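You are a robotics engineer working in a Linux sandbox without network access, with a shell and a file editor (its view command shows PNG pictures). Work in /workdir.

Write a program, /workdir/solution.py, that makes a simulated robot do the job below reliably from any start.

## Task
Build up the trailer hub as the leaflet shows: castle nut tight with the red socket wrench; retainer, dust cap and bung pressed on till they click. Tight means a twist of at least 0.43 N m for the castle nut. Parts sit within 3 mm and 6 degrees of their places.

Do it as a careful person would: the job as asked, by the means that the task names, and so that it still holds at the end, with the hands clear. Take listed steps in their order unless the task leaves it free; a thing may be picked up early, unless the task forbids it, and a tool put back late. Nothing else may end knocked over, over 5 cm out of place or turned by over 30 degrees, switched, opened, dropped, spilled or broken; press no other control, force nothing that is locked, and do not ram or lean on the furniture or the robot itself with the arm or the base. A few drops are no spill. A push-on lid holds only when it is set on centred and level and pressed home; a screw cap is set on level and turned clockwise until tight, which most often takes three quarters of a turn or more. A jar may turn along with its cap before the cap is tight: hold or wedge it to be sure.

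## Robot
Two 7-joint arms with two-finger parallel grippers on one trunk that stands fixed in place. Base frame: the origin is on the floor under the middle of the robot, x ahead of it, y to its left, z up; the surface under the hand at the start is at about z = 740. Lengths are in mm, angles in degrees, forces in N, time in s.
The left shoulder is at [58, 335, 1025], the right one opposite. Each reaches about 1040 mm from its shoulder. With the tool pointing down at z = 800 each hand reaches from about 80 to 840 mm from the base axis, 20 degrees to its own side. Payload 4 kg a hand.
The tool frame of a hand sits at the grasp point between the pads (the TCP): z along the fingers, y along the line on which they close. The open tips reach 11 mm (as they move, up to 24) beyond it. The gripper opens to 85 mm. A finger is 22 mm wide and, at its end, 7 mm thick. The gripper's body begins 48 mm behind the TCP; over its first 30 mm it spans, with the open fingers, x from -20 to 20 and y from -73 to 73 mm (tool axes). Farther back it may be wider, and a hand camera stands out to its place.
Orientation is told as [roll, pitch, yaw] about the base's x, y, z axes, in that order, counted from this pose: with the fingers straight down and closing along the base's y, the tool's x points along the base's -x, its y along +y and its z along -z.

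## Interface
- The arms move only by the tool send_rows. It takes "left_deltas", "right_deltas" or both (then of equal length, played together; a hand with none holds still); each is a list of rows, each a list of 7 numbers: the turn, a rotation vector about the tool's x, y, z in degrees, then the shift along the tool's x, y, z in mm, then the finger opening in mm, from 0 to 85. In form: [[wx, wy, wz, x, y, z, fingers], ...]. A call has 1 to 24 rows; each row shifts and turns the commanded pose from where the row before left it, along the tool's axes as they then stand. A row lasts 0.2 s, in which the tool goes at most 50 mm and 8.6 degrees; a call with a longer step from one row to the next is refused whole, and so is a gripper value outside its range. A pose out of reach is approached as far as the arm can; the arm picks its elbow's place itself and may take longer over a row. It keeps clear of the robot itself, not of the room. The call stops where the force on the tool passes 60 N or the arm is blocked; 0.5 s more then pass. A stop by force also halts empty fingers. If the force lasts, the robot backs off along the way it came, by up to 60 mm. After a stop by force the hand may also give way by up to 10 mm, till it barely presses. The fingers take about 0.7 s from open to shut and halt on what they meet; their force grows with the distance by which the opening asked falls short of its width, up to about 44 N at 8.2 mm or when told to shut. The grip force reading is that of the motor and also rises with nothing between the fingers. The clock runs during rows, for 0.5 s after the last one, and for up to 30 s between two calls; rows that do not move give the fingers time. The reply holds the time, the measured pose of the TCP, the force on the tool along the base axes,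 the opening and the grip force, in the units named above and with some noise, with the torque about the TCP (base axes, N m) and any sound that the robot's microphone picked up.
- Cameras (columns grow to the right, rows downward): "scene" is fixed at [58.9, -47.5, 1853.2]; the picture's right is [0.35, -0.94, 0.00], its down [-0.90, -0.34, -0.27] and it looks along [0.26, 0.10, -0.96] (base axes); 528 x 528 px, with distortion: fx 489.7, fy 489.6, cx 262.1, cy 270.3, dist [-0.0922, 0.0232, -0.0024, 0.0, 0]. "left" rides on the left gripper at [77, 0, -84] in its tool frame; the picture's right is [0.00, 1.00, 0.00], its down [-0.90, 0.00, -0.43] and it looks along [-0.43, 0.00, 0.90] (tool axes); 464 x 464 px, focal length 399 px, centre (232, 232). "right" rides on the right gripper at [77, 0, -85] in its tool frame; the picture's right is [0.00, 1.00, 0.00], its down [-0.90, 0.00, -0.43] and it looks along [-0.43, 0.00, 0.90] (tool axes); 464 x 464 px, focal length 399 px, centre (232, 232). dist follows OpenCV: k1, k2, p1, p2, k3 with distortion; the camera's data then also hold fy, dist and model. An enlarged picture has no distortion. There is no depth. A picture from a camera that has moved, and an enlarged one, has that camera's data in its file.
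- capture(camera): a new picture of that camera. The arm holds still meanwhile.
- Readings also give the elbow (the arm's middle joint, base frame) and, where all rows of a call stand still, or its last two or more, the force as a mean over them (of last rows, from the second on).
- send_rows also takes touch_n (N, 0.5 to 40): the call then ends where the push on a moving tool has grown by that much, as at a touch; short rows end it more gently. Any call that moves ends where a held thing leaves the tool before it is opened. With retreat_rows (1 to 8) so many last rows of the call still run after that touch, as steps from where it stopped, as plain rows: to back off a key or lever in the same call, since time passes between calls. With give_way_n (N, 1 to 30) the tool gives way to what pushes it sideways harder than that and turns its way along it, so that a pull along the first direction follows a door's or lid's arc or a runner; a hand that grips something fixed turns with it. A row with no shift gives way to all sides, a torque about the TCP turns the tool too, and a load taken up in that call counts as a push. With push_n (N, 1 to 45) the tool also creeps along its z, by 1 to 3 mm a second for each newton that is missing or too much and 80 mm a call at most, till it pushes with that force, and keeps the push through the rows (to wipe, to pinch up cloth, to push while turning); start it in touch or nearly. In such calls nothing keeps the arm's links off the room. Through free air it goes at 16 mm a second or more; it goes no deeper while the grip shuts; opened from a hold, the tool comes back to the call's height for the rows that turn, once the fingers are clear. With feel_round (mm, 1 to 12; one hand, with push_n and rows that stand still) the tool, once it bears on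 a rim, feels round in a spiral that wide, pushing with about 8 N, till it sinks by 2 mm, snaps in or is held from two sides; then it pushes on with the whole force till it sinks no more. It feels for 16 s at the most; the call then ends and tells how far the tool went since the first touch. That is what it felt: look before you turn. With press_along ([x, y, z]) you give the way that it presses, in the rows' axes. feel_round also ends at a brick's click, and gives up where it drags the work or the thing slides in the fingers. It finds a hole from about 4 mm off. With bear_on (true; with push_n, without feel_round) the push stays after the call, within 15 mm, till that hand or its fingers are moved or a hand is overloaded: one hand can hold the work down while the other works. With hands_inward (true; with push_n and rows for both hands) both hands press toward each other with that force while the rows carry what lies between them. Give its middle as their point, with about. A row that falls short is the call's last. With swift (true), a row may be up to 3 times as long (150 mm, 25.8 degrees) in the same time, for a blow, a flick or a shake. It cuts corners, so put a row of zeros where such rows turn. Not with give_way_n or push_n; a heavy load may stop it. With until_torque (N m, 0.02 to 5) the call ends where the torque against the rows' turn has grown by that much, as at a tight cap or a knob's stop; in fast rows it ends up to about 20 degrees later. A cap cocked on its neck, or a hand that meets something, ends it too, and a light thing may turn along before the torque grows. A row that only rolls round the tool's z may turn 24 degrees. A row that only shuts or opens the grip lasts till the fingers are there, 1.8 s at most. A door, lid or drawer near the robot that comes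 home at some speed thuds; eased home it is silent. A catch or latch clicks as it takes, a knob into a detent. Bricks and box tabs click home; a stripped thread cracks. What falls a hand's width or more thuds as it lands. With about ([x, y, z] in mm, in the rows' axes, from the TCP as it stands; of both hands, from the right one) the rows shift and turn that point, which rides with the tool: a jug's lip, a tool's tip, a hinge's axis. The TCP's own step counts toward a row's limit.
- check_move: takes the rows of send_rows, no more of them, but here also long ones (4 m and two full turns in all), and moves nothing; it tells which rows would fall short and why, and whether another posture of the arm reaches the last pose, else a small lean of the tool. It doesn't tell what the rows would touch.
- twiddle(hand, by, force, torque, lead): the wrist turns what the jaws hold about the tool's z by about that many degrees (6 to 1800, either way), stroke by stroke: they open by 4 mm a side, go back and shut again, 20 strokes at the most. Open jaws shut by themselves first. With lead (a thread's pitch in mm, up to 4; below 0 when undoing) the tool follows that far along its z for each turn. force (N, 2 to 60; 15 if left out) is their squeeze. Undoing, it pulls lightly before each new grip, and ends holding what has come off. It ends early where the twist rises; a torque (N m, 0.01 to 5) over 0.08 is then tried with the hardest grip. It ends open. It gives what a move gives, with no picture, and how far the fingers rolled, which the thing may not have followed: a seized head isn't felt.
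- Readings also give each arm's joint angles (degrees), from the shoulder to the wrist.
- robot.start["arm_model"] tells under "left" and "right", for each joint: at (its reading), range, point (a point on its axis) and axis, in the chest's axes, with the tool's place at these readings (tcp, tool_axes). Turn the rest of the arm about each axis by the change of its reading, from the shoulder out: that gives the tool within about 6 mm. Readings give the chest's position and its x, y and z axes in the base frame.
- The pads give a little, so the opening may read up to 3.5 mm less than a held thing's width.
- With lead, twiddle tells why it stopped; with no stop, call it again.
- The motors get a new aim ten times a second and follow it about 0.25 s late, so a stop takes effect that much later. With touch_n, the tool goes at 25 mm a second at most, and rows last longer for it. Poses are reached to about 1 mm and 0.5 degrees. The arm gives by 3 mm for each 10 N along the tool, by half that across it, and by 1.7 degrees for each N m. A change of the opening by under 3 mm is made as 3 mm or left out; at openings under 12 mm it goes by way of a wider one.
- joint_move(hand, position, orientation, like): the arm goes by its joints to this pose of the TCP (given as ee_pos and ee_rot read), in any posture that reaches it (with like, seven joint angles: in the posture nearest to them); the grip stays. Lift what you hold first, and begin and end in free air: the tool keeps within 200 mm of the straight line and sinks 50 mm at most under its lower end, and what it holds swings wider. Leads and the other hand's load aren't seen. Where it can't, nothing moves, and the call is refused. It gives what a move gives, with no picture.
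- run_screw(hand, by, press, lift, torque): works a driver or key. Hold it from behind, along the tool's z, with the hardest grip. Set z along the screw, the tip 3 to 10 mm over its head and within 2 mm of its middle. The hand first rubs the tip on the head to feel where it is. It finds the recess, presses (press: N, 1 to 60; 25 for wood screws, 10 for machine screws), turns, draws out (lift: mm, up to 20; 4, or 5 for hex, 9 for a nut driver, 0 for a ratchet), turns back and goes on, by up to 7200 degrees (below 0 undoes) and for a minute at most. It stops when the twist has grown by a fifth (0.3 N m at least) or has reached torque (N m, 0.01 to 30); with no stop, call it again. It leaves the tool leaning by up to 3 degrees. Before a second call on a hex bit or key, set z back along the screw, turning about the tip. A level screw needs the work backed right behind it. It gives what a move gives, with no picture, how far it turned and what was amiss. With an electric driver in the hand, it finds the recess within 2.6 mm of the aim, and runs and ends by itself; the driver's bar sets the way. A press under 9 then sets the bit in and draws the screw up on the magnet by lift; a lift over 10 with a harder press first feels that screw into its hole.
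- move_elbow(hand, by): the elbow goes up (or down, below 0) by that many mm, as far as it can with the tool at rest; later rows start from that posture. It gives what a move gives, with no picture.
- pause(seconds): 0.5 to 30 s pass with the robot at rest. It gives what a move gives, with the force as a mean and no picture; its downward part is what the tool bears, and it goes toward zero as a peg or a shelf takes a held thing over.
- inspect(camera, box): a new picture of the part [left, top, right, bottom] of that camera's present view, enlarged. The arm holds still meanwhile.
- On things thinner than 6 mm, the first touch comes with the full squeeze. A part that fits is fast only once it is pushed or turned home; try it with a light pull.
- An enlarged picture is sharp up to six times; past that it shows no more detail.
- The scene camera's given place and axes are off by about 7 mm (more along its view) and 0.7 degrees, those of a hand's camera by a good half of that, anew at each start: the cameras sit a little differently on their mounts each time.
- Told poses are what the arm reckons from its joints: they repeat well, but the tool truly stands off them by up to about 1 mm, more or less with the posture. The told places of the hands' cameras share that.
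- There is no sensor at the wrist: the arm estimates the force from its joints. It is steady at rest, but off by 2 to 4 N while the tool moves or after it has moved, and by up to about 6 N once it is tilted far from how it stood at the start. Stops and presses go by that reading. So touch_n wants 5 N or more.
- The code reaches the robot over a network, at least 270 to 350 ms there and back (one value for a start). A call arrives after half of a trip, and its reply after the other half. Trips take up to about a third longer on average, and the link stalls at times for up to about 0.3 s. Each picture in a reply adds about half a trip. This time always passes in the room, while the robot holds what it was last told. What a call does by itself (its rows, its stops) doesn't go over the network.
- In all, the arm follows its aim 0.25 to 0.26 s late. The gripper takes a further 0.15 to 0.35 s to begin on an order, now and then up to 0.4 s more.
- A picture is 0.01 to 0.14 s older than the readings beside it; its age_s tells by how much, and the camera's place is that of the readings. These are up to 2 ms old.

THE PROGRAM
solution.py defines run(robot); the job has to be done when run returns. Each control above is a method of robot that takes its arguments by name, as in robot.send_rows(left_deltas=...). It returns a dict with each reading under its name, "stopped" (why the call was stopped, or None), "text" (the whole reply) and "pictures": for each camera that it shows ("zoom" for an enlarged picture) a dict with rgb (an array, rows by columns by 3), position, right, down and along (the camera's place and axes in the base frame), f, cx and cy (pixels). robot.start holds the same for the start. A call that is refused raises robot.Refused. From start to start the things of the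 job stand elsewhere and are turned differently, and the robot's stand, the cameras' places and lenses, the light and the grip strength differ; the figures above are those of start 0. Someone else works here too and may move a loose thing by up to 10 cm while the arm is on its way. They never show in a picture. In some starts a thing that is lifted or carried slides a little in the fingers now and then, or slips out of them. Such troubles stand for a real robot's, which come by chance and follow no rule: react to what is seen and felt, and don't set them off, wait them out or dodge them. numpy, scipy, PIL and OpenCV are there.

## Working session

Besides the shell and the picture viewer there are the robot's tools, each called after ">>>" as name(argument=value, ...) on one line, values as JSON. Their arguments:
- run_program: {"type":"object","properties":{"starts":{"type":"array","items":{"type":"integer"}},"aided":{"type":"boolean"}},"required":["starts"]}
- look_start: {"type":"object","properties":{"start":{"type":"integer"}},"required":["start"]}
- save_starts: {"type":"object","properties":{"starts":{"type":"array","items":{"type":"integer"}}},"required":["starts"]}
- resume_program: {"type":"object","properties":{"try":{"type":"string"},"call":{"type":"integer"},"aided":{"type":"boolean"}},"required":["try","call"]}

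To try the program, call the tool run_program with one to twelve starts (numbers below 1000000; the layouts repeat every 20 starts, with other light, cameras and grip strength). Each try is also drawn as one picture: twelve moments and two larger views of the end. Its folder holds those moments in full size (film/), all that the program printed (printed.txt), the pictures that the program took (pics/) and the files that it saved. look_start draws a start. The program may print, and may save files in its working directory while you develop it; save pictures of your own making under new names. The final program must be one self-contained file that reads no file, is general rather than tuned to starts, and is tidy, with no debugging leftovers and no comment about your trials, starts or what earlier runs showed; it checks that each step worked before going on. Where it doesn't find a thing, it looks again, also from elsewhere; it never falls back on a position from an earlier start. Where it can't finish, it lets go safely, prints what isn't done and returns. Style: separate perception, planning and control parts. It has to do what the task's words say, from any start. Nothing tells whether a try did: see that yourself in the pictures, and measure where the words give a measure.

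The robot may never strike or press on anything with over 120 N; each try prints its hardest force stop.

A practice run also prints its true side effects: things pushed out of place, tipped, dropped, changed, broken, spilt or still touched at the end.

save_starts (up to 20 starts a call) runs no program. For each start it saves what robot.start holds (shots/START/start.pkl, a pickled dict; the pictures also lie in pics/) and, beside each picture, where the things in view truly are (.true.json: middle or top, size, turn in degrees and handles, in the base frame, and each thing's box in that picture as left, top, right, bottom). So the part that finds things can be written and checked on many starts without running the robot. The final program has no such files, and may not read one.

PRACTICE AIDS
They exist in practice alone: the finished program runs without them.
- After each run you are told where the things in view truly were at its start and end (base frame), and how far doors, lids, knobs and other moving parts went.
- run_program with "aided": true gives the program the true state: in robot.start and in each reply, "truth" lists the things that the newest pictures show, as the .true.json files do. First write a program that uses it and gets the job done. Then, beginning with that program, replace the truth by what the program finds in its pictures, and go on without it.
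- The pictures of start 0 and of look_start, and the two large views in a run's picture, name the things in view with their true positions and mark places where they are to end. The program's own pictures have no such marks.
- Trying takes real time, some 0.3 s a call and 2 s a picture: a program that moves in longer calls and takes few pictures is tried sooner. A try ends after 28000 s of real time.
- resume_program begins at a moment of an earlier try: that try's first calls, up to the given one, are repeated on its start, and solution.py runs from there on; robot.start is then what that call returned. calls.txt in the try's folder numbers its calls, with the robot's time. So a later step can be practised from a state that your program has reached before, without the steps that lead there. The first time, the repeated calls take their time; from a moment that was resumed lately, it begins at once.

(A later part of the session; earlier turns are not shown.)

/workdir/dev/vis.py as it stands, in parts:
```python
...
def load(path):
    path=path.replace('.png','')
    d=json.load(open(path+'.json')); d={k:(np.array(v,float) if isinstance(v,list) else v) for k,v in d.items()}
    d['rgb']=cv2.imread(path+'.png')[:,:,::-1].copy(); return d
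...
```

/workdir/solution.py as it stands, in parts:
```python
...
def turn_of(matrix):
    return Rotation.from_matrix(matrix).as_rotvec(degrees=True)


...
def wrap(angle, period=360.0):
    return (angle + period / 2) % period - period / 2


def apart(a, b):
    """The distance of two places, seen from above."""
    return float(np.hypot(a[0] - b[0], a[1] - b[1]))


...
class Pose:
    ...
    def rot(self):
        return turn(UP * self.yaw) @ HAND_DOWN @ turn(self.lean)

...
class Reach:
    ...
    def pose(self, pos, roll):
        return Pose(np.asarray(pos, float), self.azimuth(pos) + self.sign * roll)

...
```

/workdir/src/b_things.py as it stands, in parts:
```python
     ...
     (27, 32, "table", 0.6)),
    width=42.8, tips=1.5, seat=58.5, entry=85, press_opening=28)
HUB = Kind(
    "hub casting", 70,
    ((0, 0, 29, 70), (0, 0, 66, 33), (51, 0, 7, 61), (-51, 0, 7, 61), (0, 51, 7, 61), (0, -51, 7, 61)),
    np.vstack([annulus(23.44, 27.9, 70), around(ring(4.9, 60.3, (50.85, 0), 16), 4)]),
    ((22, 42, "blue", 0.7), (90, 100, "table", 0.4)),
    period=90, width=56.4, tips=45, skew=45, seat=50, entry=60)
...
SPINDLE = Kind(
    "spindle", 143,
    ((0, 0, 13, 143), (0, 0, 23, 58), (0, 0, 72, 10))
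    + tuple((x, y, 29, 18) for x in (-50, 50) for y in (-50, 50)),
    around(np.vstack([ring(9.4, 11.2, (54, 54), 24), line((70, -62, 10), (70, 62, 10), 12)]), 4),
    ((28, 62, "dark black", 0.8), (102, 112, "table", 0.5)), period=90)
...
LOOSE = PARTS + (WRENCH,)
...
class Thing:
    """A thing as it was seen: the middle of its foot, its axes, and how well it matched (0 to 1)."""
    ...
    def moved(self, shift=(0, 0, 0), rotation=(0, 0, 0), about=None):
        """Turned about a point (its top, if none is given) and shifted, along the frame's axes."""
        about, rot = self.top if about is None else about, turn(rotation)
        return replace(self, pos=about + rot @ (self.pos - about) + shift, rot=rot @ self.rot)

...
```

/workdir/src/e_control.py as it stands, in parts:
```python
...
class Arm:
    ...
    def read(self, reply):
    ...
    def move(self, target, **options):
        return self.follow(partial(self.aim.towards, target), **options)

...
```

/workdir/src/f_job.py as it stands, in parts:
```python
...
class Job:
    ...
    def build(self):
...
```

```bash
cd /workdir; cat src/f_job.py; cat dev/build.sh dev/dbg.py dev/x0.py dev/x1.py
```

```text
# ======================================================================================
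# The job
# ======================================================================================

TIGHT_TWIST = 0.85
SEAT_SLACK = 2.0


class Scene:
    """What is known about the table."""

    def __init__(self):
        self.loose = {}
        self.fitted = []
        self.spindle = None
        self.fixtures = {}
        self.mistaken = []

    def wanted(self):
        return [kind for kind in LOOSE if all(part.kind is not kind for part in self.fitted)]

    def note(self, sightings, least=0.3):
        """Take the best sighting of each kind; one place holds one thing only."""
        accepted = []
        for thing in sorted(sightings, key=lambda sighting: -sighting.match):
            taken = any(other.kind is thing.kind or self.covers(other, thing.pos) for other in accepted)
            mistaken = any(other.kind is thing.kind and apart(other.pos, thing.pos) < 12 for other in self.mistaken)
            on_spindle = self.spindle is not None and apart(thing.pos, self.spindle.pos) < 70
            known = self.loose.get(thing.kind)
            doubtful = thing.match < least or (known and apart(known.pos, thing.pos) > 15 and thing.match < 0.5)
            if not (taken or mistaken or on_spindle or doubtful):
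                accepted.append(thing)
                self.loose[thing.kind] = thing
        if WASHER in self.loose:
            self.fixtures["stand"] = np.array([[*(self.loose[WASHER].pos + 4 * UP), STAND_RADIUS]])
        return [thing.kind for thing in accepted]

    @staticmethod
    def covers(thing, place):
        return any(apart(cylinder, place) < cylinder[3] + 5 for cylinder in cylinders_of(thing))

    def obstacles(self, kind):
        """Everything that the hand must keep clear of while it takes this kind."""
        things = [self.spindle, *self.fitted, *(thing for thing in self.loose.values() if thing.kind is not kind)]
        fixtures = [rows for name, rows in self.fixtures.items() if not (name == "stand" and kind is WASHER)]
        return np.vstack([cylinders_of(thing) for thing in things] + fixtures)

    @property
    def stack_top(self):
        return max(thing.top[2] for thing in (self.spindle, *self.fitted))


class Job:
    def __init__(self, robot):
        self.arms = [Arm(robot, "left"), Arm(robot, "right")]
        self.scene = Scene()
        self.axes = {}
        self.hold = None
        self.origin = None
        self.surveys = 0

    def use(self, arm):
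        """One arm works at a time; the other waits at its side."""
        for other in self.arms:
            if other is not arm:
                other.park()
        self.arm = arm

    @property
    def axis(self):
        """The spindle's axis, as the working arm measures it."""
        return self.axes[self.arm.side]

    # ---- getting to know the table

    def survey(self):
        """Look over the whole table with both hands' cameras."""
        views = []
        for arm in sorted(self.arms, key=lambda arm: arm is not self.arm):
            self.use(arm)
            for pose in arm.reach.lookouts(self.surveys):
                arm.travel(pose)
                views.append(arm.look())
        self.surveys += 1
        if self.scene.spindle is None:
            plates = [thing for view in views for thing in spot(view, [SPINDLE]) if thing.match > 0.6]
            self.scene.spindle = max(plates, key=lambda thing: thing.match, default=None)
        if self.scene.spindle is not None and "leaflet" not in self.scene.fixtures:
            foot = leaflet_foot(views, self.scene.spindle.pos[0])
            dbg('leaflet', foot)
            if foot is not None:
                self.scene.fixtures["leaflet"] = leaflet_cylinders(foot)
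        self.scene.note([thing for view in views for thing in spot(view, self.scene.wanted())])
        dbg('survey', [(k.name[:6], round(t.match, 2), err(t)) for k, t in self.scene.loose.items()])

    def measure_spindle(self, arm):
        """Calibrate an arm's camera on the spindle, and measure the spindle's axis with it."""
        self.use(arm)
        spindle = self.scene.spindle
        for rolls in ((60, 300, 180), (90, 270, 170)):
            plates, tips = [], []
            for roll in rolls:
                pose = arm.reach.pose(at_height(spindle.pos, TRAVEL_Z), roll)
                arm.travel(pose.shifted(15 * pose.rot[:, 0]))
                plates.append(arm.look())
                tips.append(arm.look_at(spindle.top, 16))
            correction, found = calibrate(plates, tips, spindle)
            tip = locate_tip(tips[-1], found, 1.8)
            if found.match > GOOD_MATCH:
                arm.correction, self.scene.spindle = correction, found
                self.axes[arm.side] = (found.pos + tip.pos) / 2 if tip.match > GOOD_MATCH else found.pos
                dbg('axis', arm.side, self.axes[arm.side], found.yaw)
                return
        raise Trouble("the spindle can't be measured")

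    def prepare(self):
        for arm in self.arms:
            arm.park()
        while self.scene.spindle is None and self.surveys < 3:
            self.survey()
        if self.scene.spindle is None:
            raise Trouble("the spindle isn't to be seen")
        for arm in self.arms[::-1]:
            self.measure_spindle(arm)

    def find(self, kind):
        """Where a loose thing was last seen. If that isn't known, look for it."""
        for _ in range(3):
            if kind in self.scene.loose:
                break
            self.survey()
        if kind not in self.scene.loose:
            raise Trouble(f"the {kind.name} isn't to be seen")
        return self.scene.loose[kind]

    # ---- taking things and putting them down

    def choose_grasp(self, thing, arms):
        obstacles = self.scene.obstacles(thing.kind)
        choices = [(merit + 2 * (arm is self.arm), arm, pose) for arm in arms
                   for merit, pose in grasp_choices(arm.reach, thing, obstacles)]
        if not choices:
            raise Trouble(f"the {thing.kind.name} is out of reach")
        _, arm, pose = max(choices, key=lambda choice: choice[0])
        dbg('  grasp', arm.side, thing.pos, 'roll', round(arm.reach.roll(pose)), 'lean', pose.lean[1], 'gap', round(clearance(pose, thing.kind.width + FINGER_ROOM, obstacles)))
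        return arm, pose

    def hover_over(self, kind):
        """Bring a hand over a loose thing and see that it is still there. Gives the grasp."""
        for _ in range(6):
            thing = self.find(kind)
            arm, pose = self.choose_grasp(thing, self.arms)
            self.use(arm)
            arm.asked_opening = 85.0
            above = pose.at(TRAVEL_Z)
            arm.travel(arm.reach.eased(above.shifted(25 * above.rot[:, 0])) or arm.reach.eased(above))
            if kind not in self.scene.note(spot(arm.look(), self.scene.wanted())):
                dbg('  not there', kind.name)
                del self.scene.loose[kind]
            elif apart(self.scene.loose[kind].pos, thing.pos) < 20:
                return self.choose_grasp(self.scene.loose[kind], [arm])[1]
        raise Trouble(f"the {kind.name} doesn't stay where it is seen")

    def try_grasp(self, kind):
        """Close the fingers on a thing and lift it off. Tells whether it is held."""
        pose = self.hover_over(kind)
        arm, thing = self.arm, self.scene.loose[kind]
        arm.asked_opening = kind.width + FINGER_ROOM
        arm.travel(arm.reach.eased(pose.at(TRAVEL_Z)))
        ready = pose.shifted(UP * (kind.height - kind.tips + 12))
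        if arm.feel_to(ready, touch=10.0, step=20.0):
            return False
        seen = locate(arm.look_at(thing.top, np.abs(kind.outline[:, :2]).max() + 8), thing, 8)
        dbg('  close', round(seen.match, 2), err(seen), 'moved', seen.pos - thing.pos)
        if seen.match < GOOD_MATCH + 0.1:
            if seen.match > 0.3:
                self.scene.mistaken.append(thing)
            return False
        yaw = pose.yaw + (wrap(seen.yaw - kind.skew - pose.yaw, kind.period) if kind.period else 0)
        seen = replace(seen, rot=turn(UP * (yaw + kind.skew)))
        pose = grasp_pose(seen, yaw, pose.lean[1])
        arm.settle(pose.at(ready.pos[2]), within=0.5)
        if arm.feel_to(pose) and arm.pose.pos[2] > pose.pos[2] + 2:
            return False
        arm.settle(pose, within=0.5)
        arm.set_fingers(kind.squeeze)
        dbg('  gripped', arm.pose.pos - pose.pos, arm.opening, arm.force)
        if not (kind.squeeze or kind.width) - 4 < arm.opening < kind.width + 2:
            arm.set_fingers(kind.width + FINGER_ROOM)
            return False
        hold = seen.seen_from(arm.pose)
        self.hold, self.origin = hold.moved((0, -hold.pos[1], 0)), self.scene.loose.pop(kind) and seen
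        arm.carrying = True
        arm.move(arm.aim.shifted(25 * UP), step=8.0)
        return True

    def take(self, kind):
        for _ in range(5):
            if self.try_grasp(kind):
                return
            dbg('  grasp failed')
            self.arm.rise()
        raise Trouble(f"the {kind.name} can't be grasped")

    def check_hold(self):
        """See how the held thing lies in the fingers now."""
        arm, kind = self.arm, self.hold.kind
        if arm.opening < (kind.squeeze or kind.width) - 6:
            raise Slipped("it slipped from the fingers")
        carried = self.hold.carried_by(arm.pose)
        view = arm.look() if kind.height > 50 else arm.look_at(carried.top, kind.width / 2 + 10)
        seen = locate_held(view.seen_from(arm.pose), self.hold, arm.opening)
        dbg('  hold', round(seen.match, 2), seen.pos - self.hold.pos, err(seen.carried_by(arm.pose)))
        if seen.match > GOOD_MATCH:
            self.hold = seen

    def carry_to(self, foot, yaw):
        """Carry the held thing over a place, high enough to clear the spindle."""
        pose = carrying_pose(self.hold, at_height(foot, self.scene.stack_top + 25), yaw)
        pose = pose.at(max(pose.pos[2], TRAVEL_Z))
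        self.arm.travel(self.arm.reach.eased(pose) or pose)

    def let_go(self):
        self.arm.carrying = False
        self.arm.set_fingers(self.hold.kind.width + 12)
        self.hold = None

    def put_back(self):
        """Stand the held thing where it was taken from, turned as it was."""
        arm, origin = self.arm, self.origin
        yaw = arm.reach.pose(origin.pos, 180).yaw
        yaw += wrap(origin.yaw - skew_of(self.hold) - yaw)
        self.carry_to(origin.pos, yaw)
        self.check_hold()
        pose = carrying_pose(self.hold, origin.pos, yaw)
        if not arm.feel_to(pose.shifted(15 * UP), touch=10.0, step=20.0):
            self.check_hold()
            pose = carrying_pose(self.hold, origin.pos, yaw)
            arm.settle(pose.shifted(12 * UP), within=0.7)
            arm.feel_to(pose.shifted(-8 * UP), touch=6.0, step=2.0)
        self.let_go()
        self.scene.loose[origin.kind] = origin
        arm.rise(step=15.0)

    # ---- fitting things on the spindle

    @property
    def held_height(self):
        return self.hold.carried_by(self.arm.pose).pos[2] - TABLE_Z

    def lower_onto_spindle(self, yaw=None, roll=180.0):
        """Lower the held thing as far as it goes by itself, turned to `yaw` if that matters."""
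        arm, kind = self.arm, self.hold.kind

        def hand_yaw():
            if yaw is None:
                return arm.reach.pose(self.axis, roll).yaw
            return arm.reach.nearest_yaw(self.axis, yaw - skew_of(self.hold), 60 if kind is WRENCH else 90, roll)

        self.carry_to(self.axis, hand_yaw())
        over = at_height(self.axis, self.scene.stack_top + 6)
        for _ in range(3):
            arm.move(carrying_pose(self.hold, over + 10 * UP, hand_yaw()), step=20.0)
            self.check_hold()
            start = carrying_pose(self.hold, over, hand_yaw())
            arm.settle(start)
            lowest = start.pos[2] - (over[2] - TABLE_Z - kind.seat) - 4
            end = start.at(max(lowest, self.scene.spindle.top[2] - PALM_DEPTH))
            arm.feel_to(end)
            dbg('  lowered', round(self.held_height, 1), arm.pose.pos - start.pos, arm.force, err(self.hold.carried_by(arm.pose)))
            for width in (2.0, 4.0):
                if self.held_height > kind.entry:
                    arm.feel_for_hole(width)
                    arm.feel_to(arm.aim.at(end.pos[2]))
                    dbg('  felt', round(self.held_height, 1), arm.pose.pos - start.pos, arm.force)
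            if self.held_height <= kind.entry:
                return
            arm.rise(start.pos[2] + 10, step=10.0)
        raise Trouble(f"the {kind.name} doesn't go onto the spindle")

    def see_on_spindle(self, kind):
        """Look at the part that was put on last."""
        arm = self.arm
        top = TABLE_Z + kind.seat + kind.height
        z = max(self.scene.stack_top, top) + 45
        arm.rise(z, step=15.0)
        arm.asked_opening = 85.0
        arm.move(Pose(at_height(self.axis, z), arm.aim.yaw))
        view = arm.look_at(at_height(self.axis, top + 5), np.abs(kind.outline[:, :2]).max() + 12)
        seen = locate_on_spindle(view, kind, self.axis)
        dbg('  seen', round(seen.match, 2), 'over seat', round(seen.pos[2] - TABLE_Z - kind.seat, 1), err(seen))
        return seen

    def press_home(self, kind, force):
        """Press a part down with the finger tips. Gives how far over its seat it ends."""
        arm = self.arm
        tips = finger_reach(kind.press_opening)
        home = TABLE_Z + kind.seat + kind.height + tips
        start = arm.reach.pose(at_height(self.axis, max(self.scene.stack_top, home - tips) + tips + 12), 180)
        arm.asked_opening = kind.press_opening
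        arm.move(start)
        arm.settle(start)
        arm.feel_to(start.at(home - 3), touch=6.0)
        return arm.press(force, until_click=kind.clicks) - home

    def seat(self, kind):
        """See that a part sits at its place, and press it there if it takes pressing."""
        seen = self.see_on_spindle(kind)
        if kind.press_opening is None:
            return seen
        for force in (46.0, 53.0, 53.0):
            left = self.press_home(kind, 15.0 if kind is WASHER else force)
            dbg('  left', round(left, 1))
            clicked = self.arm.clicked
            seen = self.see_on_spindle(kind)
            if clicked or (left < SEAT_SLACK and not kind.clicks):
                return seen
        raise Trouble(f"the {kind.name} doesn't go home")

    def run_nut_down(self):
        """Turn the nut down its thread with the fingers, till it meets the washer."""
        arm = self.arm
        for _ in range(4):
            seen = self.see_on_spindle(NUT)
            if seen.match > GOOD_MATCH and seen.pos[2] - TABLE_Z - NUT.seat < 1.5:
                return seen
            yaw = arm.reach.nearest_yaw(self.axis, seen.yaw - NUT.skew, NUT.period)
            pose = grasp_pose(replace(seen, pos=at_height(self.axis, seen.pos[2])), yaw, 0.0)
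            arm.asked_opening = NUT.width + 12
            arm.move(pose.shifted(25 * UP))
            arm.settle(pose.shifted(25 * UP))
            arm.feel_to(pose)
            arm.settle(pose)
            arm.twiddle(min(1080, 360 * (seen.pos[2] - TABLE_Z - NUT.seat + 1) / THREAD_PITCH), 15.0)
        raise Trouble("the castle nut doesn't run down its thread")

    def pull_wrench(self):
        """Turn the wrench clockwise as far as the wrist goes, or till the nut is tight. Tells which."""
        arm = self.arm
        socket, idle = self.hold.carried_by(arm.pose).pos, arm.twist

        def room():
            return arm.aim.yaw - min(arm.reach.pose(socket, roll).yaw for roll in ROLL_RANGE)

        while room() > 3:
            stopped = arm.turn_about(socket, -min(room(), 100), turn_step=5.0, until_torque=TIGHT_TWIST - 0.2)
            dbg('  turned', round(arm.pose.yaw), arm.twist - idle, arm.force, stopped, tru(NUT), tru(HUB))
            for _ in range(8 if stopped else 0):
                arm.turn_about(socket, -2.5)
                dbg('  twist', round(arm.pose.yaw), round(arm.twist - idle, 2), arm.force)
                if arm.twist - idle >= TIGHT_TWIST:
                    return True
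        return False

    def tighten_nut(self):
        nut = self.see_on_spindle(NUT)
        self.take(WRENCH)
        arm = self.arm
        start_roll = ROLL_RANGE[1] if arm.reach.sign > 0 else ROLL_RANGE[0]
        nut_yaw = nut.yaw
        for _ in range(4):
            self.lower_onto_spindle(nut_yaw, start_roll)
            arm.move(arm.aim.shifted(0.7 * UP))
            tight = self.pull_wrench()
            arm.aim = arm.pose
            arm.turn_about(self.axis, 2.0)
            arm.rise(arm.pose.pos[2] + 40, step=8.0)
            self.check_hold()
            nut_yaw = self.hold.carried_by(arm.pose).yaw - 2.0
            if tight:
                break
        self.put_back()
        if not tight:
            raise Trouble("the castle nut doesn't get tight")

    def fit(self, kind):
        self.take(kind)
        self.lower_onto_spindle(self.scene.spindle.yaw + 45 if kind is HUB else None)
        self.let_go()
        seen = self.run_nut_down() if kind is NUT else self.seat(kind)
        self.scene.fitted.append(replace(seen, pos=at_height(self.axis, TABLE_Z + kind.seat)))

    def build(self):
        self.prepare()
        for kind in PARTS:
            dbg('==', kind.name)
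            self.fit(kind)
            if kind is NUT:
                dbg('== wrench')
                self.tighten_nut()
        for arm in self.arms:
            arm.park()


def run(robot):
    Job(robot).build()
#!/bin/bash
# build.sh [extra dev file]
cd /workdir; cat src/[a-z]_*.py > /tmp/sol.py
if [ -n "$1" ]; then cat /tmp/sol.py "$@" > solution.py; else cp /tmp/sol.py solution.py; fi
python3 -m py_compile solution.py


# ---------------- development only
import pickle, traceback
np.set_printoptions(precision=1, suppress=True, linewidth=220, legacy='1.25')
VERBOSE = True
TRUTH = {}; CLOCK = [0]; LOG = []
def dbg(*a): print('%4.0f' % CLOCK[0], *[round(x, 2) if isinstance(x, float) else x for x in a])
def tru(kind):
    t = TRUTH.get(kind.name)
    return t and (t['centre'], t['yaw'], t['tilt'])
def err(thing):
    t = TRUTH.get(thing.kind.name)
    if not t: return ''
    e = thing.pos + thing.axis * thing.kind.height / 2 - t['centre']
    return 'e(%.1f %.1f %.1f%s t%d)' % (*e, ' y%.0f' % wrap(thing.yaw - t['yaw'] + 45 * (thing.kind is HUB), thing.kind.period) if thing.kind.period else '', t['tilt'])
class Spy:
    def __init__(s, r): s.r = r; s.start = r.start; s.Refused = r.Refused
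    def __getattr__(s, n):
        def f(**k):
            r = getattr(s.r, n)(**k)
            CLOCK[0] = r.get('time', CLOCK[0])
            if r.get('pictures'):
                for t in r.get('truth', []): TRUTH[t['name']] = t
            h = [l for l in r.get('text', '').splitlines() if l.startswith('heard')]
            if h: dbg('   ', h)
            return r
        return f
def _rec(name):
    f = globals()[name]
    def g(view, *a):
        LOG.append((name, {k: v for k, v in view.__dict__.items() if k in ('rgb', 'focal', 'centre', 'pos', 'rot')},
                    [(x.kind.name, x.pos, x.rot) if isinstance(x, Thing) else x.name if isinstance(x, Kind) else x for x in a], dict(TRUTH), CLOCK[0]))
        return f(view, *a)
    globals()[name] = g
_rec('locate_held'); _rec('locate_on_spindle')
_run = run
def run(robot):
    try: _run(Spy(robot))
    except Exception: print(traceback.format_exc()[-900:])
    pickle.dump(LOG, open('log.pkl', 'wb'))
def attach(robot, side, opening):
    r = Spy(robot); st = dict(r.pause(seconds=0.5)); st['pictures'] = {}
    for s in ('left', 'right'): st['pictures'][s] = r.capture(camera=s)['pictures'][s]
    r.start = st
    job = Job(r); job.arm = job.arms[side == 'right']; job.arm.asked_opening = opening
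    return r, job, job.arm
def run(robot):
    r, job, arm = attach(robot, 'left', 62.8)
    rng = np.random.default_rng(0)
    arm.move(arm.pose.at(930)); T = arm.reach.pose(vec(530, 0, 930), 180); arm.move(T)
    for gain, still, rot in ((1, 0, 1), (0.5, 0, 1), (0.7, 2, 1), (0.7, 0, 0)):
        for trial in range(4):
            arm.aim = arm.pose
            arm.move(T.shifted((*rng.normal(0, 30, 2), 30))); arm.move(T.shifted(10 * UP)); arm.move(T, step=8)
            es = [arm.pose.pos - T.pos]
            for i in range(5):
                e = T.pos - arm.pose.pos; w = turn_of(arm.pose.rot.T @ T.rot)
                arm.send([(*(gain * rot * w), *(gain * e @ arm.pose.rot))] + [np.zeros(6)] * still)
                es.append(arm.pose.pos - T.pos)
            print(gain, still, rot, *es, arm.pose.lean)
    for i in range(4):
        arm.read(r.pause(seconds=1.0)); print(arm.pose.pos - T.pos, end='')
```

View /workdir/start0/pics/000_scene.png

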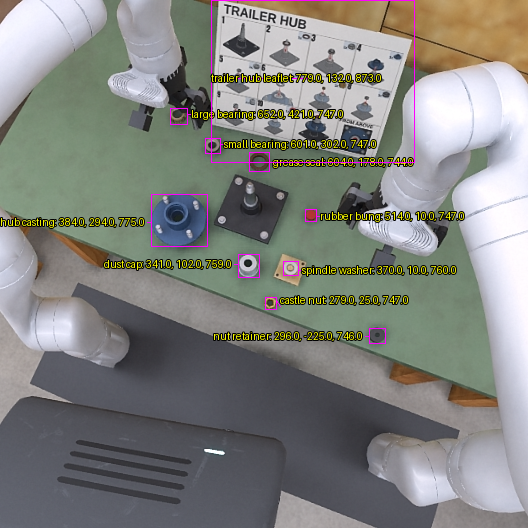

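```bash
cd /workdir; for r in 023 024 025; do echo "--- $r"; cat runs/${r}_start4/printed.txt | cut -c1-220 | tail -45; done; cat runs/023_start4/calls.txt | tail -5
```

```text
--- 023
  36 survey [('hub ca', 1.0, 'e(2.8 -2.2 0.0 y-0 t0)'), ('spindl', 1.0, 'e(-2.3 -1.3 0.0 t0)'), ('nut re', 0.98, 'e(-0.2 1.1 0.0 t0)'), ('red so', 0.98, 'e(-1.5 -0.3 0.0 y0 t0)'), ('castle', 0.95, 'e(1.4 -2.1 0.0 y0 t0)'
  62    calib [-0.2 -1.8  5.3 -0.3  0.  -0.1  2.3 -1.1  0.1] [0.98, 0.99, 0.86, 0.96, 1.0, 1.0] [array([ 0., -0.]), array([0.2, 0.1]), array([ 0.2, -0.1])]
  62 axis right [531.1  -0.8 740. ] 0.09
  90    calib [-2.   3.  -0.6 -0.1 -0.1  0.1 -1.4  0.4 -0.5] [0.99, 0.98, 0.89, 0.96, 1.0, 1.0] [array([0.2, 0. ]), array([0. , 0.1]), array([ 0. , -0.1])]
  90 axis left [529.6  -0.4 740. ] -0.4
  90 == grease seal
  90   grasp left [398.3  98.  740. ] roll 180 lean 0.0 gap 26
  94   grasp left [396.1  99.  740. ] roll 180 lean 0.0 gap 26
 104   close 0.91 e(0.1 -0.1 0.0 t0) moved [-0.  -0.1  0. ]
 114   gripped [-0.1  0.2  0.5] 45.6 [0.8 0.9 2.6]
 121    held [-1.5 -1.5  3. ] 0.0 swung [-1.5 -1.5  3. ] 0.0 ang 0.0
 121   hold 0.0 [-1.5 -1.5  3. ] e(143.4 -95.3 156.4 t0)
 130   lowered 74.5 [ -1.4  -0.  -74.5] [0.7 1.1 0.7] e(141.3 -97.4 74.5 t0)
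 135    on spindle grease seal [ -3.6   2.5 -15.1] 0.42 along -13.5 tilt 0.6
 135   seen 0.42 over seat -12.2 e(139.8 -95.5 38.3 t0)
 135 == large bearing
 135   grasp left [386.3 -45.8 740. ] roll 190 lean 0.0 gap 25
 139   grasp left [387.3 -45.  740. ] roll 190 lean 0.0 gap 25
 149   close 0.97 e(-0.0 -0.8 0.5 t0) moved [ 0.7 -0.8  0. ]
 161   gripped [-0.2 -0.1  0.1] 42.8 [0.2 1.3 1. ]
 168    held [ 0.3  0.3 -0.7] 0.99 swung [-0.1  0.3 -0.4] 0.98 ang 0.6
 168   hold 0.99 [ 0.3  0.3 -0.7] e(-0.1 -0.2 0.8 t0)
 177   lowered 75.4 [  0.1   0.3 -73.6] [1.2 1.5 1.1] e(-0.3 -0.1 -83.1 t0)
 182    on spindle large bearing [-0.1  0.3 16.3] 0.73 along -0.8 tilt 0.1
 182   seen 0.73 over seat 17.0 e(-0.3 -0.3 1.0 t0)
 201    pressed [531.3   0.4 838.8] [-2.9  1.7 46.9] 27.3 False
 203    stop [529.4   1.3 846.5] [ 1.1  2.2 -0.5] stopped in row 5 (left hand): the held thing left the tool; the commanded pose is now the 
.clicks) - home
           ~~~~~~~~~^^^^^^^^^^^^^^^^^^^^^^^^^^^^^^^^
  File "solution.py", line 890, in press
    self.move(start.shifted(5 * UP), step=10.0)
    ~~~~~~~~~^^^^^^^^^^^^^^^^^^^^^^^^^^^^^^^^^^
  File "solution.py", line 806, in move
    return self.follow(partial(self.aim.towards, target), **options)
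           ~~~~~~~~~~~^^^^^^^^^^^^^^^^^^^^^^^^^^^^^^^^^^^^^^^^^^^^^^
  File "solution.py", line 801, in follow
    if self.send(rows[first:first + 24], **options):
       ~~~~~~~~~^^^^^^^^^^^^^^^^^^^^^^^^^^^^^^^^^^^
  File "solution.py", line 789, in send
    return self.take_reply(self.robot.send_rows(**{f"{self.side}_deltas": rows}, **options))
           ~~~~~~~~~~~~~~~^^^^^^^^^^^^^^^^^^^^^^^^^^^^^^^^^^^^^^^^^^^^^^^^^^^^^^^^^^^^^^^^^^
  File "solution.py", line 784, in take_reply
    raise Slipped("it slipped from the fingers")
<run_path>.Slipped: it slipped from the fingers

--- 024
 118 45.5 45.9 0.9 [1.6 1.6 0.4]
 120   up ([396.0, 99.0, 766.0], 150.0, 0) 45.9
 122   up ([397.0, 99.0, 744.0], 150.0, 0) 45.3
 128   swung ([397.0, 99.0, 744.0], 150.0, 0) 45.3 0.1
 142 43 44.0 2.2 [ 1.5  0.2 -0.1]
 143   up ([397.0, 100.0, 768.0], 150.0, 0) 43.7
 146   up ([397.0, 100.0, 938.0], 150.0, 0) 43.7
 152   swung ([397.0, 100.0, 938.0], 150.0, 0) 43.7 1.7
 164 40 40.3 3.4 [ 1.5  1.2 -0.5]
 165   up ([398.0, 99.0, 769.0], 151.0, 0) 40.3
 168   up ([398.0, 99.0, 939.0], 151.0, 0) 40.3
 173   swung ([398.0, 99.0, 938.0], 151.0, 0) 40.3 2.8
 183 36 37.5 5.8 [-0.4 -0.6  2.5]
 185   up ([397.0, 99.0, 769.0], 152.0, 0) 37.5
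 188   up ([397.0, 100.0, 937.0], 152.0, 0) 37.5
 194   swung ([398.0, 99.0, 937.0], 152.0, 0) 37.5 4.3
--- 025
  36 leaflet (array([734., 144.]), array([ 730., -268.]))
  36 survey [('hub ca', 1.0, 'e(2.8 -2.2 0.0 y-0 t0)'), ('spindl', 0.99, 'e(1.5 -1.0 0.0 t0)'), ('nut re', 0.98, 'e(-0.2 1.1 0.0 t0)'), ('red so', 0.98, 'e(-1.5 -0.3 0.0 y0 t0)'), ('castle', 0.97, 'e(1.4 -2.2 0.0 y2 t0)'
  63    calib [ 0.2 -1.7  5.3 -0.2 -0.1  0.1  2.1 -1.2 -0.1] [0.98, 0.98, 0.87, 0.96, 1.0, 1.0] [array([ 0., -0.]), array([0.2, 0.1]), array([ 0.2, -0.1])]
  63 axis right [531.1  -0.8 740. ] -0.11
  90    calib [-2.6  3.  -0.5 -0.1  0.1 -0.2 -1.3  0.5  0. ] [0.99, 0.99, 0.91, 0.88, 1.0, 1.0] [array([ 0.2, -0.2]), array([ 0.2, -0. ]), array([ 0. , -0.1])]
  90 axis left [529.7  -0.3 740. ] -0.06
  90 == grease seal
  90   grasp left [398.3  98.  740. ] roll 180 lean 0.0 gap 26
  94   grasp left [396.3  98.9 740. ] roll 180 lean 0.0 gap 26
 105   close 0.89 e(0.3 -0.1 0.0 t0) moved [-0. -0.  0.]
 113   gripped [-0.6  0.1  0.7] 39.1 [0.8 1.5 2. ]
 119    held [-1.6  0.8  1.6] 0.78 swung [ 0.1  0.5 -0.6] 0.82 ang 1.6
 119   hold 0.78 [-1.6  0.8  1.6] e(-1.5 0.3 -1.2 t0)
 126   lowered 72.8 [ -0.5  -0.6 -76.2] [1.  0.5 0.1] e(-0.8 -0.9 -84.2 t0)
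 131    on spindle grease seal [ 0.8 -1.1  4.2] 0.73 along 4.0 tilt 2.2
 131   seen 0.73 over seat 1.4 e(-0.3 0.2 -2.1 t8)
 131 == large bearing
 131   grasp left [387.4 -46.  740. ] roll 190 lean 0.0 gap 26
 135   grasp left [387.4 -45.  740. ] roll 190 lean 0.0 gap 25
 145   close 0.96 e(0.0 -0.8 0.5 t0) moved [ 0.6 -0.8  0. ]
 152   gripped [ 0.6 -0.9  5.9] 39.1 [-0.1  1.3  8.9]
 153    stop [387.9 -45.7 786.2] [1.5 1.2 0. ] stopped in row 4 (left hand): the held thing left the tool; the commanded pose is now the 
take
    if self.try_grasp(kind):
       ~~~~~~~~~~~~~~^^^^^^
  File "solution.py", line 1111, in try_grasp
    arm.move(arm.aim.shifted(25 * UP), step=8.0)
    ~~~~~~~~^^^^^^^^^^^^^^^^^^^^^^^^^^^^^^^^^^^^
  File "solution.py", line 810, in move
    return self.follow(partial(self.aim.towards, target), **options)
           ~~~~~~~~~~~^^^^^^^^^^^^^^^^^^^^^^^^^^^^^^^^^^^^^^^^^^^^^^
  File "solution.py", line 805, in follow
    if self.send(rows[first:first + 24], **options):
       ~~~~~~~~~^^^^^^^^^^^^^^^^^^^^^^^^^^^^^^^^^^^
  File "solution.py", line 793, in send
    return self.take_reply(self.robot.send_rows(**{f"{self.side}_deltas": rows}, **options))
           ~~~~~~~~~~~~~~~^^^^^^^^^^^^^^^^^^^^^^^^^^^^^^^^^^^^^^^^^^^^^^^^^^^^^^^^^^^^^^^^^^
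  File "solution.py", line 788, in take_reply
    raise Slipped("it slipped from the fingers")
<run_path>.Slipped: it slipped from the fingers

106 197.6 s send_rows
107 198.7 s send_rows
108 199.7 s send_rows
109 200.8 s send_rows
110 202.6 s send_rows
```

```bash
cd /workdir; python3 - <<'E'
import re
def sub(f,a,b):
    s=open(f).read(); assert s.count(a)==1,(f,a,s.count(a)); open(f,'w').write(s.replace(a,b))
sub('src/b_things.py','width=42.8, tips=1.5','width=42.8, tips=0.2')
sub('src/e_control.py','''        for _ in range(4):
            self.aim = self.pose
            if (apart(self.pose.pos, target.pos) < within and abs(self.pose.pos[2] - target.pos[2]) < 2 * within
                    and np.linalg.norm(turn_of(self.pose.rot.T @ target.rot)) < 1.5 * within):
                break
            self.move(target)
        self.aim = target
''','''        for _ in range(6):
            self.aim = self.pose
            square = np.linalg.norm(turn_of(self.pose.rot.T @ target.rot)) < 0.6
            error = target.pos - self.pose.pos
            if square and np.linalg.norm(error * (1, 1, 0.6)) < within:
                break
            gain = 0.65 if np.linalg.norm(error) < 2 else 1.0
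            self.move(replace(self.pose if square else target, pos=self.pose.pos + gain * error))
        self.aim = replace(self.pose, pos=target.pos)
''')
sub('src/f_job.py','''        self.hold, self.origin = hold.moved((0, -hold.pos[1], 0)), self.scene.loose.pop(kind) and seen
''','''        self.hold, self.origin = hold.moved((0, -hold.pos[1], 0)), seen
        del self.scene.loose[kind]
''')
sub('src/f_job.py','''        if not (kind.squeeze or kind.width) - 4 < arm.opening < kind.width + 2:
''','''        if not (kind.squeeze or kind.width) - 3 < arm.opening < kind.width + 2:
''')
E
cat > dev/dbg.py <<'E'


# ---------------- development only
import pickle, traceback, io, base64
np.set_printoptions(precision=1, suppress=True, linewidth=220, legacy='1.25')
VERBOSE = False
TRUTH = {}; CLOCK = [0, 0]; LOG = []; CK = {}
def dbg(*a): print('%4.0f' % CLOCK[0], *[round(x, 2) if isinstance(x, float) else x for x in a])
def tru(kind):
    t = TRUTH.get(kind.name)
    return t and (t['centre'], t['yaw'], t['tilt'])
def err(thing):
    t = TRUTH.get(thing.kind.name)
    if not t: return ''
    e = thing.pos + thing.axis * thing.kind.height / 2 - t['centre']
    return 'e(%.1f %.1f %.1f%s t%d)' % (*e, ' y%.0f' % wrap(thing.yaw - t['yaw'] + 45 * (thing.kind is HUB), thing.kind.period) if thing.kind.period else '', t['tilt'])
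class Spy:
    def __init__(s, r): s.r = r; s.start = r.start; s.Refused = r.Refused
    def __getattr__(s, n):
        def f(**k):
            CLOCK[1] += 1
            r = getattr(s.r, n)(**k)
            CLOCK[0] = r.get('time', CLOCK[0])
            if r.get('pictures'):
                for t in r.get('truth', []): TRUTH[t['name']] = t
            h = [l for l in r.get('text', '').splitlines() if l.startswith('heard')]
            if h: dbg('   ', h)
            return r
        return f
def _rec(name):
    f = globals()[name]
    def g(view, *a):
        LOG.append((name, {k: v for k, v in view.__dict__.items() if k in ('rgb', 'focal', 'centre', 'pos', 'rot')},
                    [(x.kind.name, x.pos, x.rot) if isinstance(x, Thing) else x.name if isinstance(x, Kind) else x for x in a], dict(TRUTH), CLOCK[0]))
        return f(view, *a)
    globals()[name] = g
_rec('locate_held'); _rec('locate_on_spindle')
KINDS = {k.name: k for k in LOOSE + (SPINDLE,)}
def _enc(x):
    if isinstance(x, Kind): return ('#k', x.name)
    if isinstance(x, Thing): return ('#t', x.kind.name, x.pos, x.rot, x.match)
    if isinstance(x, dict): return {_enc(k): _enc(v) for k, v in x.items()}
    if isinstance(x, list): return [_enc(v) for v in x]
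    return x
def _dec(x):
    if isinstance(x, tuple) and len(x) and isinstance(x[0], str) and x[0] == '#k': return KINDS[x[1]]
    if isinstance(x, tuple) and len(x) and isinstance(x[0], str) and x[0] == '#t': return Thing(KINDS[x[1]], *x[2:])
    if isinstance(x, dict): return {_dec(k): _dec(v) for k, v in x.items()}
    if isinstance(x, list): return [_dec(v) for v in x]
    return x
def checkpoint(job, label):
    while label in CK: label += '+'
    CK[label] = pickle.dumps(dict(call=CLOCK[1], t=CLOCK[0], scene=_enc(job.scene.__dict__), side=job.arm.side,
        job=_enc({k: v for k, v in job.__dict__.items() if k not in ('arms', 'arm', 'scene', 'robot')}),
        arms=[dict(correction=a.correction, asked_opening=a.asked_opening, carrying=a.carrying) for a in job.arms]))
def _ck(name):
    f = getattr(Job, name)
    def g(job, *a, **k):
        kind = a[0] if a and isinstance(a[0], Kind) else job.hold.kind if job.hold else None
        checkpoint(job, name + ('_' + kind.name.replace(' ', '_') if kind else ''))
        return f(job, *a, **k)
    setattr(Job, name, g)
for _n in ('fit', 'tighten_nut', 'lower_onto_spindle', 'seat', 'run_nut_down', 'put_back', 'pull_wrench'): _ck(_n)
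def restore(robot, blob):
    st = pickle.loads(base64.b64decode(blob)); CLOCK[1] = st['call']
    s = dict(robot.pause(seconds=0.5)); s['pictures'] = {}
    for side in ('left', 'right'): s['pictures'][side] = robot.capture(camera=side)['pictures'][side]
    robot.start = s
    job = Job(robot); job.arm = job.arms[st['side'] == 'right']
    job.scene.__dict__.update(_dec(st['scene'])); job.__dict__.update(_dec(st['job']))
    for a, d in zip(job.arms, st['arms']): a.__dict__.update(d)
    return job
main = run
def run(robot):
    try: main(Spy(robot))
    except Exception: print(traceback.format_exc()[-700:])
    pickle.dump(LOG, open('log.pkl', 'wb')); pickle.dump(CK, open('ck.pkl', 'wb'))
E
cat > dev/res.py <<'E'
# res.py RUN [label [experiment.py]]: list checkpoints, or build a resuming solution.py
import sys, glob, pickle, base64, subprocess
d = glob.glob('/workdir/runs/%s*' % sys.argv[1])[0]; ck = pickle.load(open(d + '/ck.pkl', 'rb'))
if len(sys.argv) < 3:
    print([(k, pickle.loads(v)['call'], round(pickle.loads(v)['t'])) for k, v in ck.items()]); sys.exit()
v = ck[sys.argv[2]]
open('/tmp/blob.py', 'w').write('BLOB = %r\ndef main(robot): exp(restore(robot, BLOB))\n' % base64.b64encode(v))
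subprocess.run(['/workdir/dev/build.sh', 'dev/dbg.py', '/tmp/blob.py', sys.argv[3] if len(sys.argv) > 3 else 'dev/x1.py'])
print(d, 'call', pickle.loads(v)['call'], 't', pickle.loads(v)['t'])
E
rm dev/x0.py; dev/build.sh dev/dbg.py; head -12 runs/025_start4/calls.txt
```

```text
1 5.5 s send_rows
2 6.9 s send_rows
3 12.6 s send_rows
4 14.1 s send_rows
5 16.1 s send_rows
6 16.4 s capture
7 18.3 s send_rows
8 18.6 s capture
9 20.9 s send_rows
10 21.3 s capture
11 23.1 s send_rows
12 23.4 s capture
```

>>> run_program(starts=[4], aided=true)

```text
start 4: the program ran to its end; ended at 1043 s after 518 calls; force stops 0; side effects: none; picture: runs/028_start4/film.png
truly, at the start (base frame, mm): grease seal middle [396.0, 99.0, 744.0], turned 150.0 degrees; large bearing middle [388.0, -45.0, 747.0], turned 68.0 degrees; hub casting middle [472.0, 335.0, 775.0], turned 36.0 degrees; small bearing middle [485.0, 169.0, 747.0], turned 5.0 degrees; spindle washer middle [420.0, -140.0, 760.0], turned -90.0 degrees; castle nut middle [371.0, -218.0, 747.0], turned 163.0 degrees; nut retainer middle [573.0, -216.0, 746.0], turned 108.0 degrees; dust cap middle [481.0, -246.0, 759.0], turned -21.0 degrees; rubber bung middle [573.0, -145.0, 747.0], turned 88.0 degrees; red socket wrench middle [537.0, -368.0, 779.0], turned -104.0 degrees
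truly, at the end (base frame, mm): hub casting middle [530.0, 0.0, 825.0], turned -1.0 degrees; castle nut middle [530.0, 0.0, 866.0], turned -9.0 degrees; nut retainer middle [530.0, 0.0, 871.0], turned 122.0 degrees; dust cap middle [530.0, 0.0, 875.0], turned 4.0 degrees; rubber bung middle [530.0, 0.0, 896.0], turned 64.0 degrees; red socket wrench middle [537.0, -368.0, 779.0], turned -107.0 degrees

 840   hold 0.9 [ 0.  -0.6 -0.4] e(3.2 1.2 2.8 y2 t3)
 849 == nut retainer
 849   grasp right [ 572.6 -218.6  740. ] roll 150 lean 0.0 gap 27
 851   grasp right [ 573.8 -216.8  740. ] roll 150 lean 0.0 gap 25
 861   close 1.0 e(1.4 -1.0 0.0 t0) moved [ 0.6 -0.2  0. ]
 867   gripped [-0.3 -0.   0.7] 33.5 [-1.7 -0.5  0. ]
 874    held [-0.8  1.2 -0.3] 0.9 swung [-0.9  1.2 -0.3] 0.89 ang 0.1
 874   hold 0.9 [-0.8  1.2 -0.3] e(1.2 -1.1 -0.5 t0)
 882   lowered 130.9 [  0.2   0.3 -18.1] [-0.5 -0.2  5. ] e(1.2 0.5 -28.1 t0)
 887    on spindle nut retainer [-0.  -0.4  0.9] 0.76 along -0.5 tilt 0.2
 887   seen 0.76 over seat 1.4 e(1.3 -1.0 0.4 t0)
 902     ['heard: snap']
 902    pressed [530.7  -0.9 900.5] [-1.3 -4.4 28.7] 13.9 True
 904   left -0.7
 906    on spindle nut retainer [ 0.  -0.1 -0.5] 0.77 along -0.0 tilt 0.3
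 906   seen 0.77 over seat -0.5 e(1.1 -0.8 -0.5 t0)
 906 == dust cap
 906   grasp right [ 481.3 -246.1  740. ] roll 180 lean 0.0 gap 30
 910   grasp right [ 481.9 -245.8  740. ] roll 180 lean 0.0 gap 30
 920   close 1.0 e(1.1 -0.4 0.0 t0) moved [ 0.2 -0.6  0. ]
 938   gripped [ 0.4 -0.2 -0. ] 43.7 [ 0.3 -2.5  3.6]
 945    held [ 0.8  1.1 -0.9] 0.94 swung [ 0.9  1.1 -1. ] 0.95 ang 0.1
 945   hold 0.94 [ 0.8  1.1 -0.9] e(1.3 -0.2 0.5 t0)
 950   lowered 117.9 [  0.7   0.4 -31.1] [-1.1 -1.2 10.3] e(1.8 0.5 -40.1 t0)
 955    on spindle dust cap [ 0.6 -0.1  1.4] 1.0 along 0.8 tilt 0.3
 955   seen 1.0 over seat 0.7 e(1.3 -1.1 -0.3 t0)
 970     ['heard: snap']
 970    pressed [530.9  -1.1 917.9] [-3.2 -4.5 29.1] 19.5 True
 971   left -0.2
 974    on spindle dust cap [ 0.3 -0.2  0.3] 0.99 along 0.3 tilt 0.2
 974   seen 0.99 over seat 0.0 e(1.3 -1.1 0.0 t0)
 974 == rubber bung
 974   grasp right [ 574.3 -146.2  740. ] roll 140 lean 0.0 gap 28
 977   grasp right [ 574.  -145.7  740. ] roll 140 lean 0.0 gap 28
 987   close 0.99 e(1.2 -0.3 0.0 t0) moved [0.3 0.4 0. ]
1003   gripped [0.4 0.2 0.5] 25.1 [-0.6 -0.6  1.6]
1010    held [ 0.5  0.9 -0. ] 0.72 swung [-0.8  0.9  1.2] 0.79 ang 1.3
1010   hold 0.72 [ 0.5  0.9 -0. ] e(1.6 -0.5 0.0 t1)
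1018   lowered 153.4 [ 0.4 -0.3 -6.6] [-1.7 -0.9  1.7] e(1.5 -0.1 -16.6 t1)
1022    on spindle rubber bung [ 0.9 -0.2  5.1] 0.96 along 1.2 tilt 1.1
1022   seen 0.96 over seat 4.1 e(1.5 -1.3 -0.9 t1)
1032     ['heard: snap']
1032    pressed [530.5  -0.5 927. ] [-3.9 -4.5 31.8] 0.0 True
1034   left -0.0
1036    on spindle rubber bung [ 0.3 -0.2 -0.1] 0.97 along 0.2 tilt 0.4
1036   seen 0.97 over seat -0.2 e(1.3 -1.0 -0.2 t1)
```

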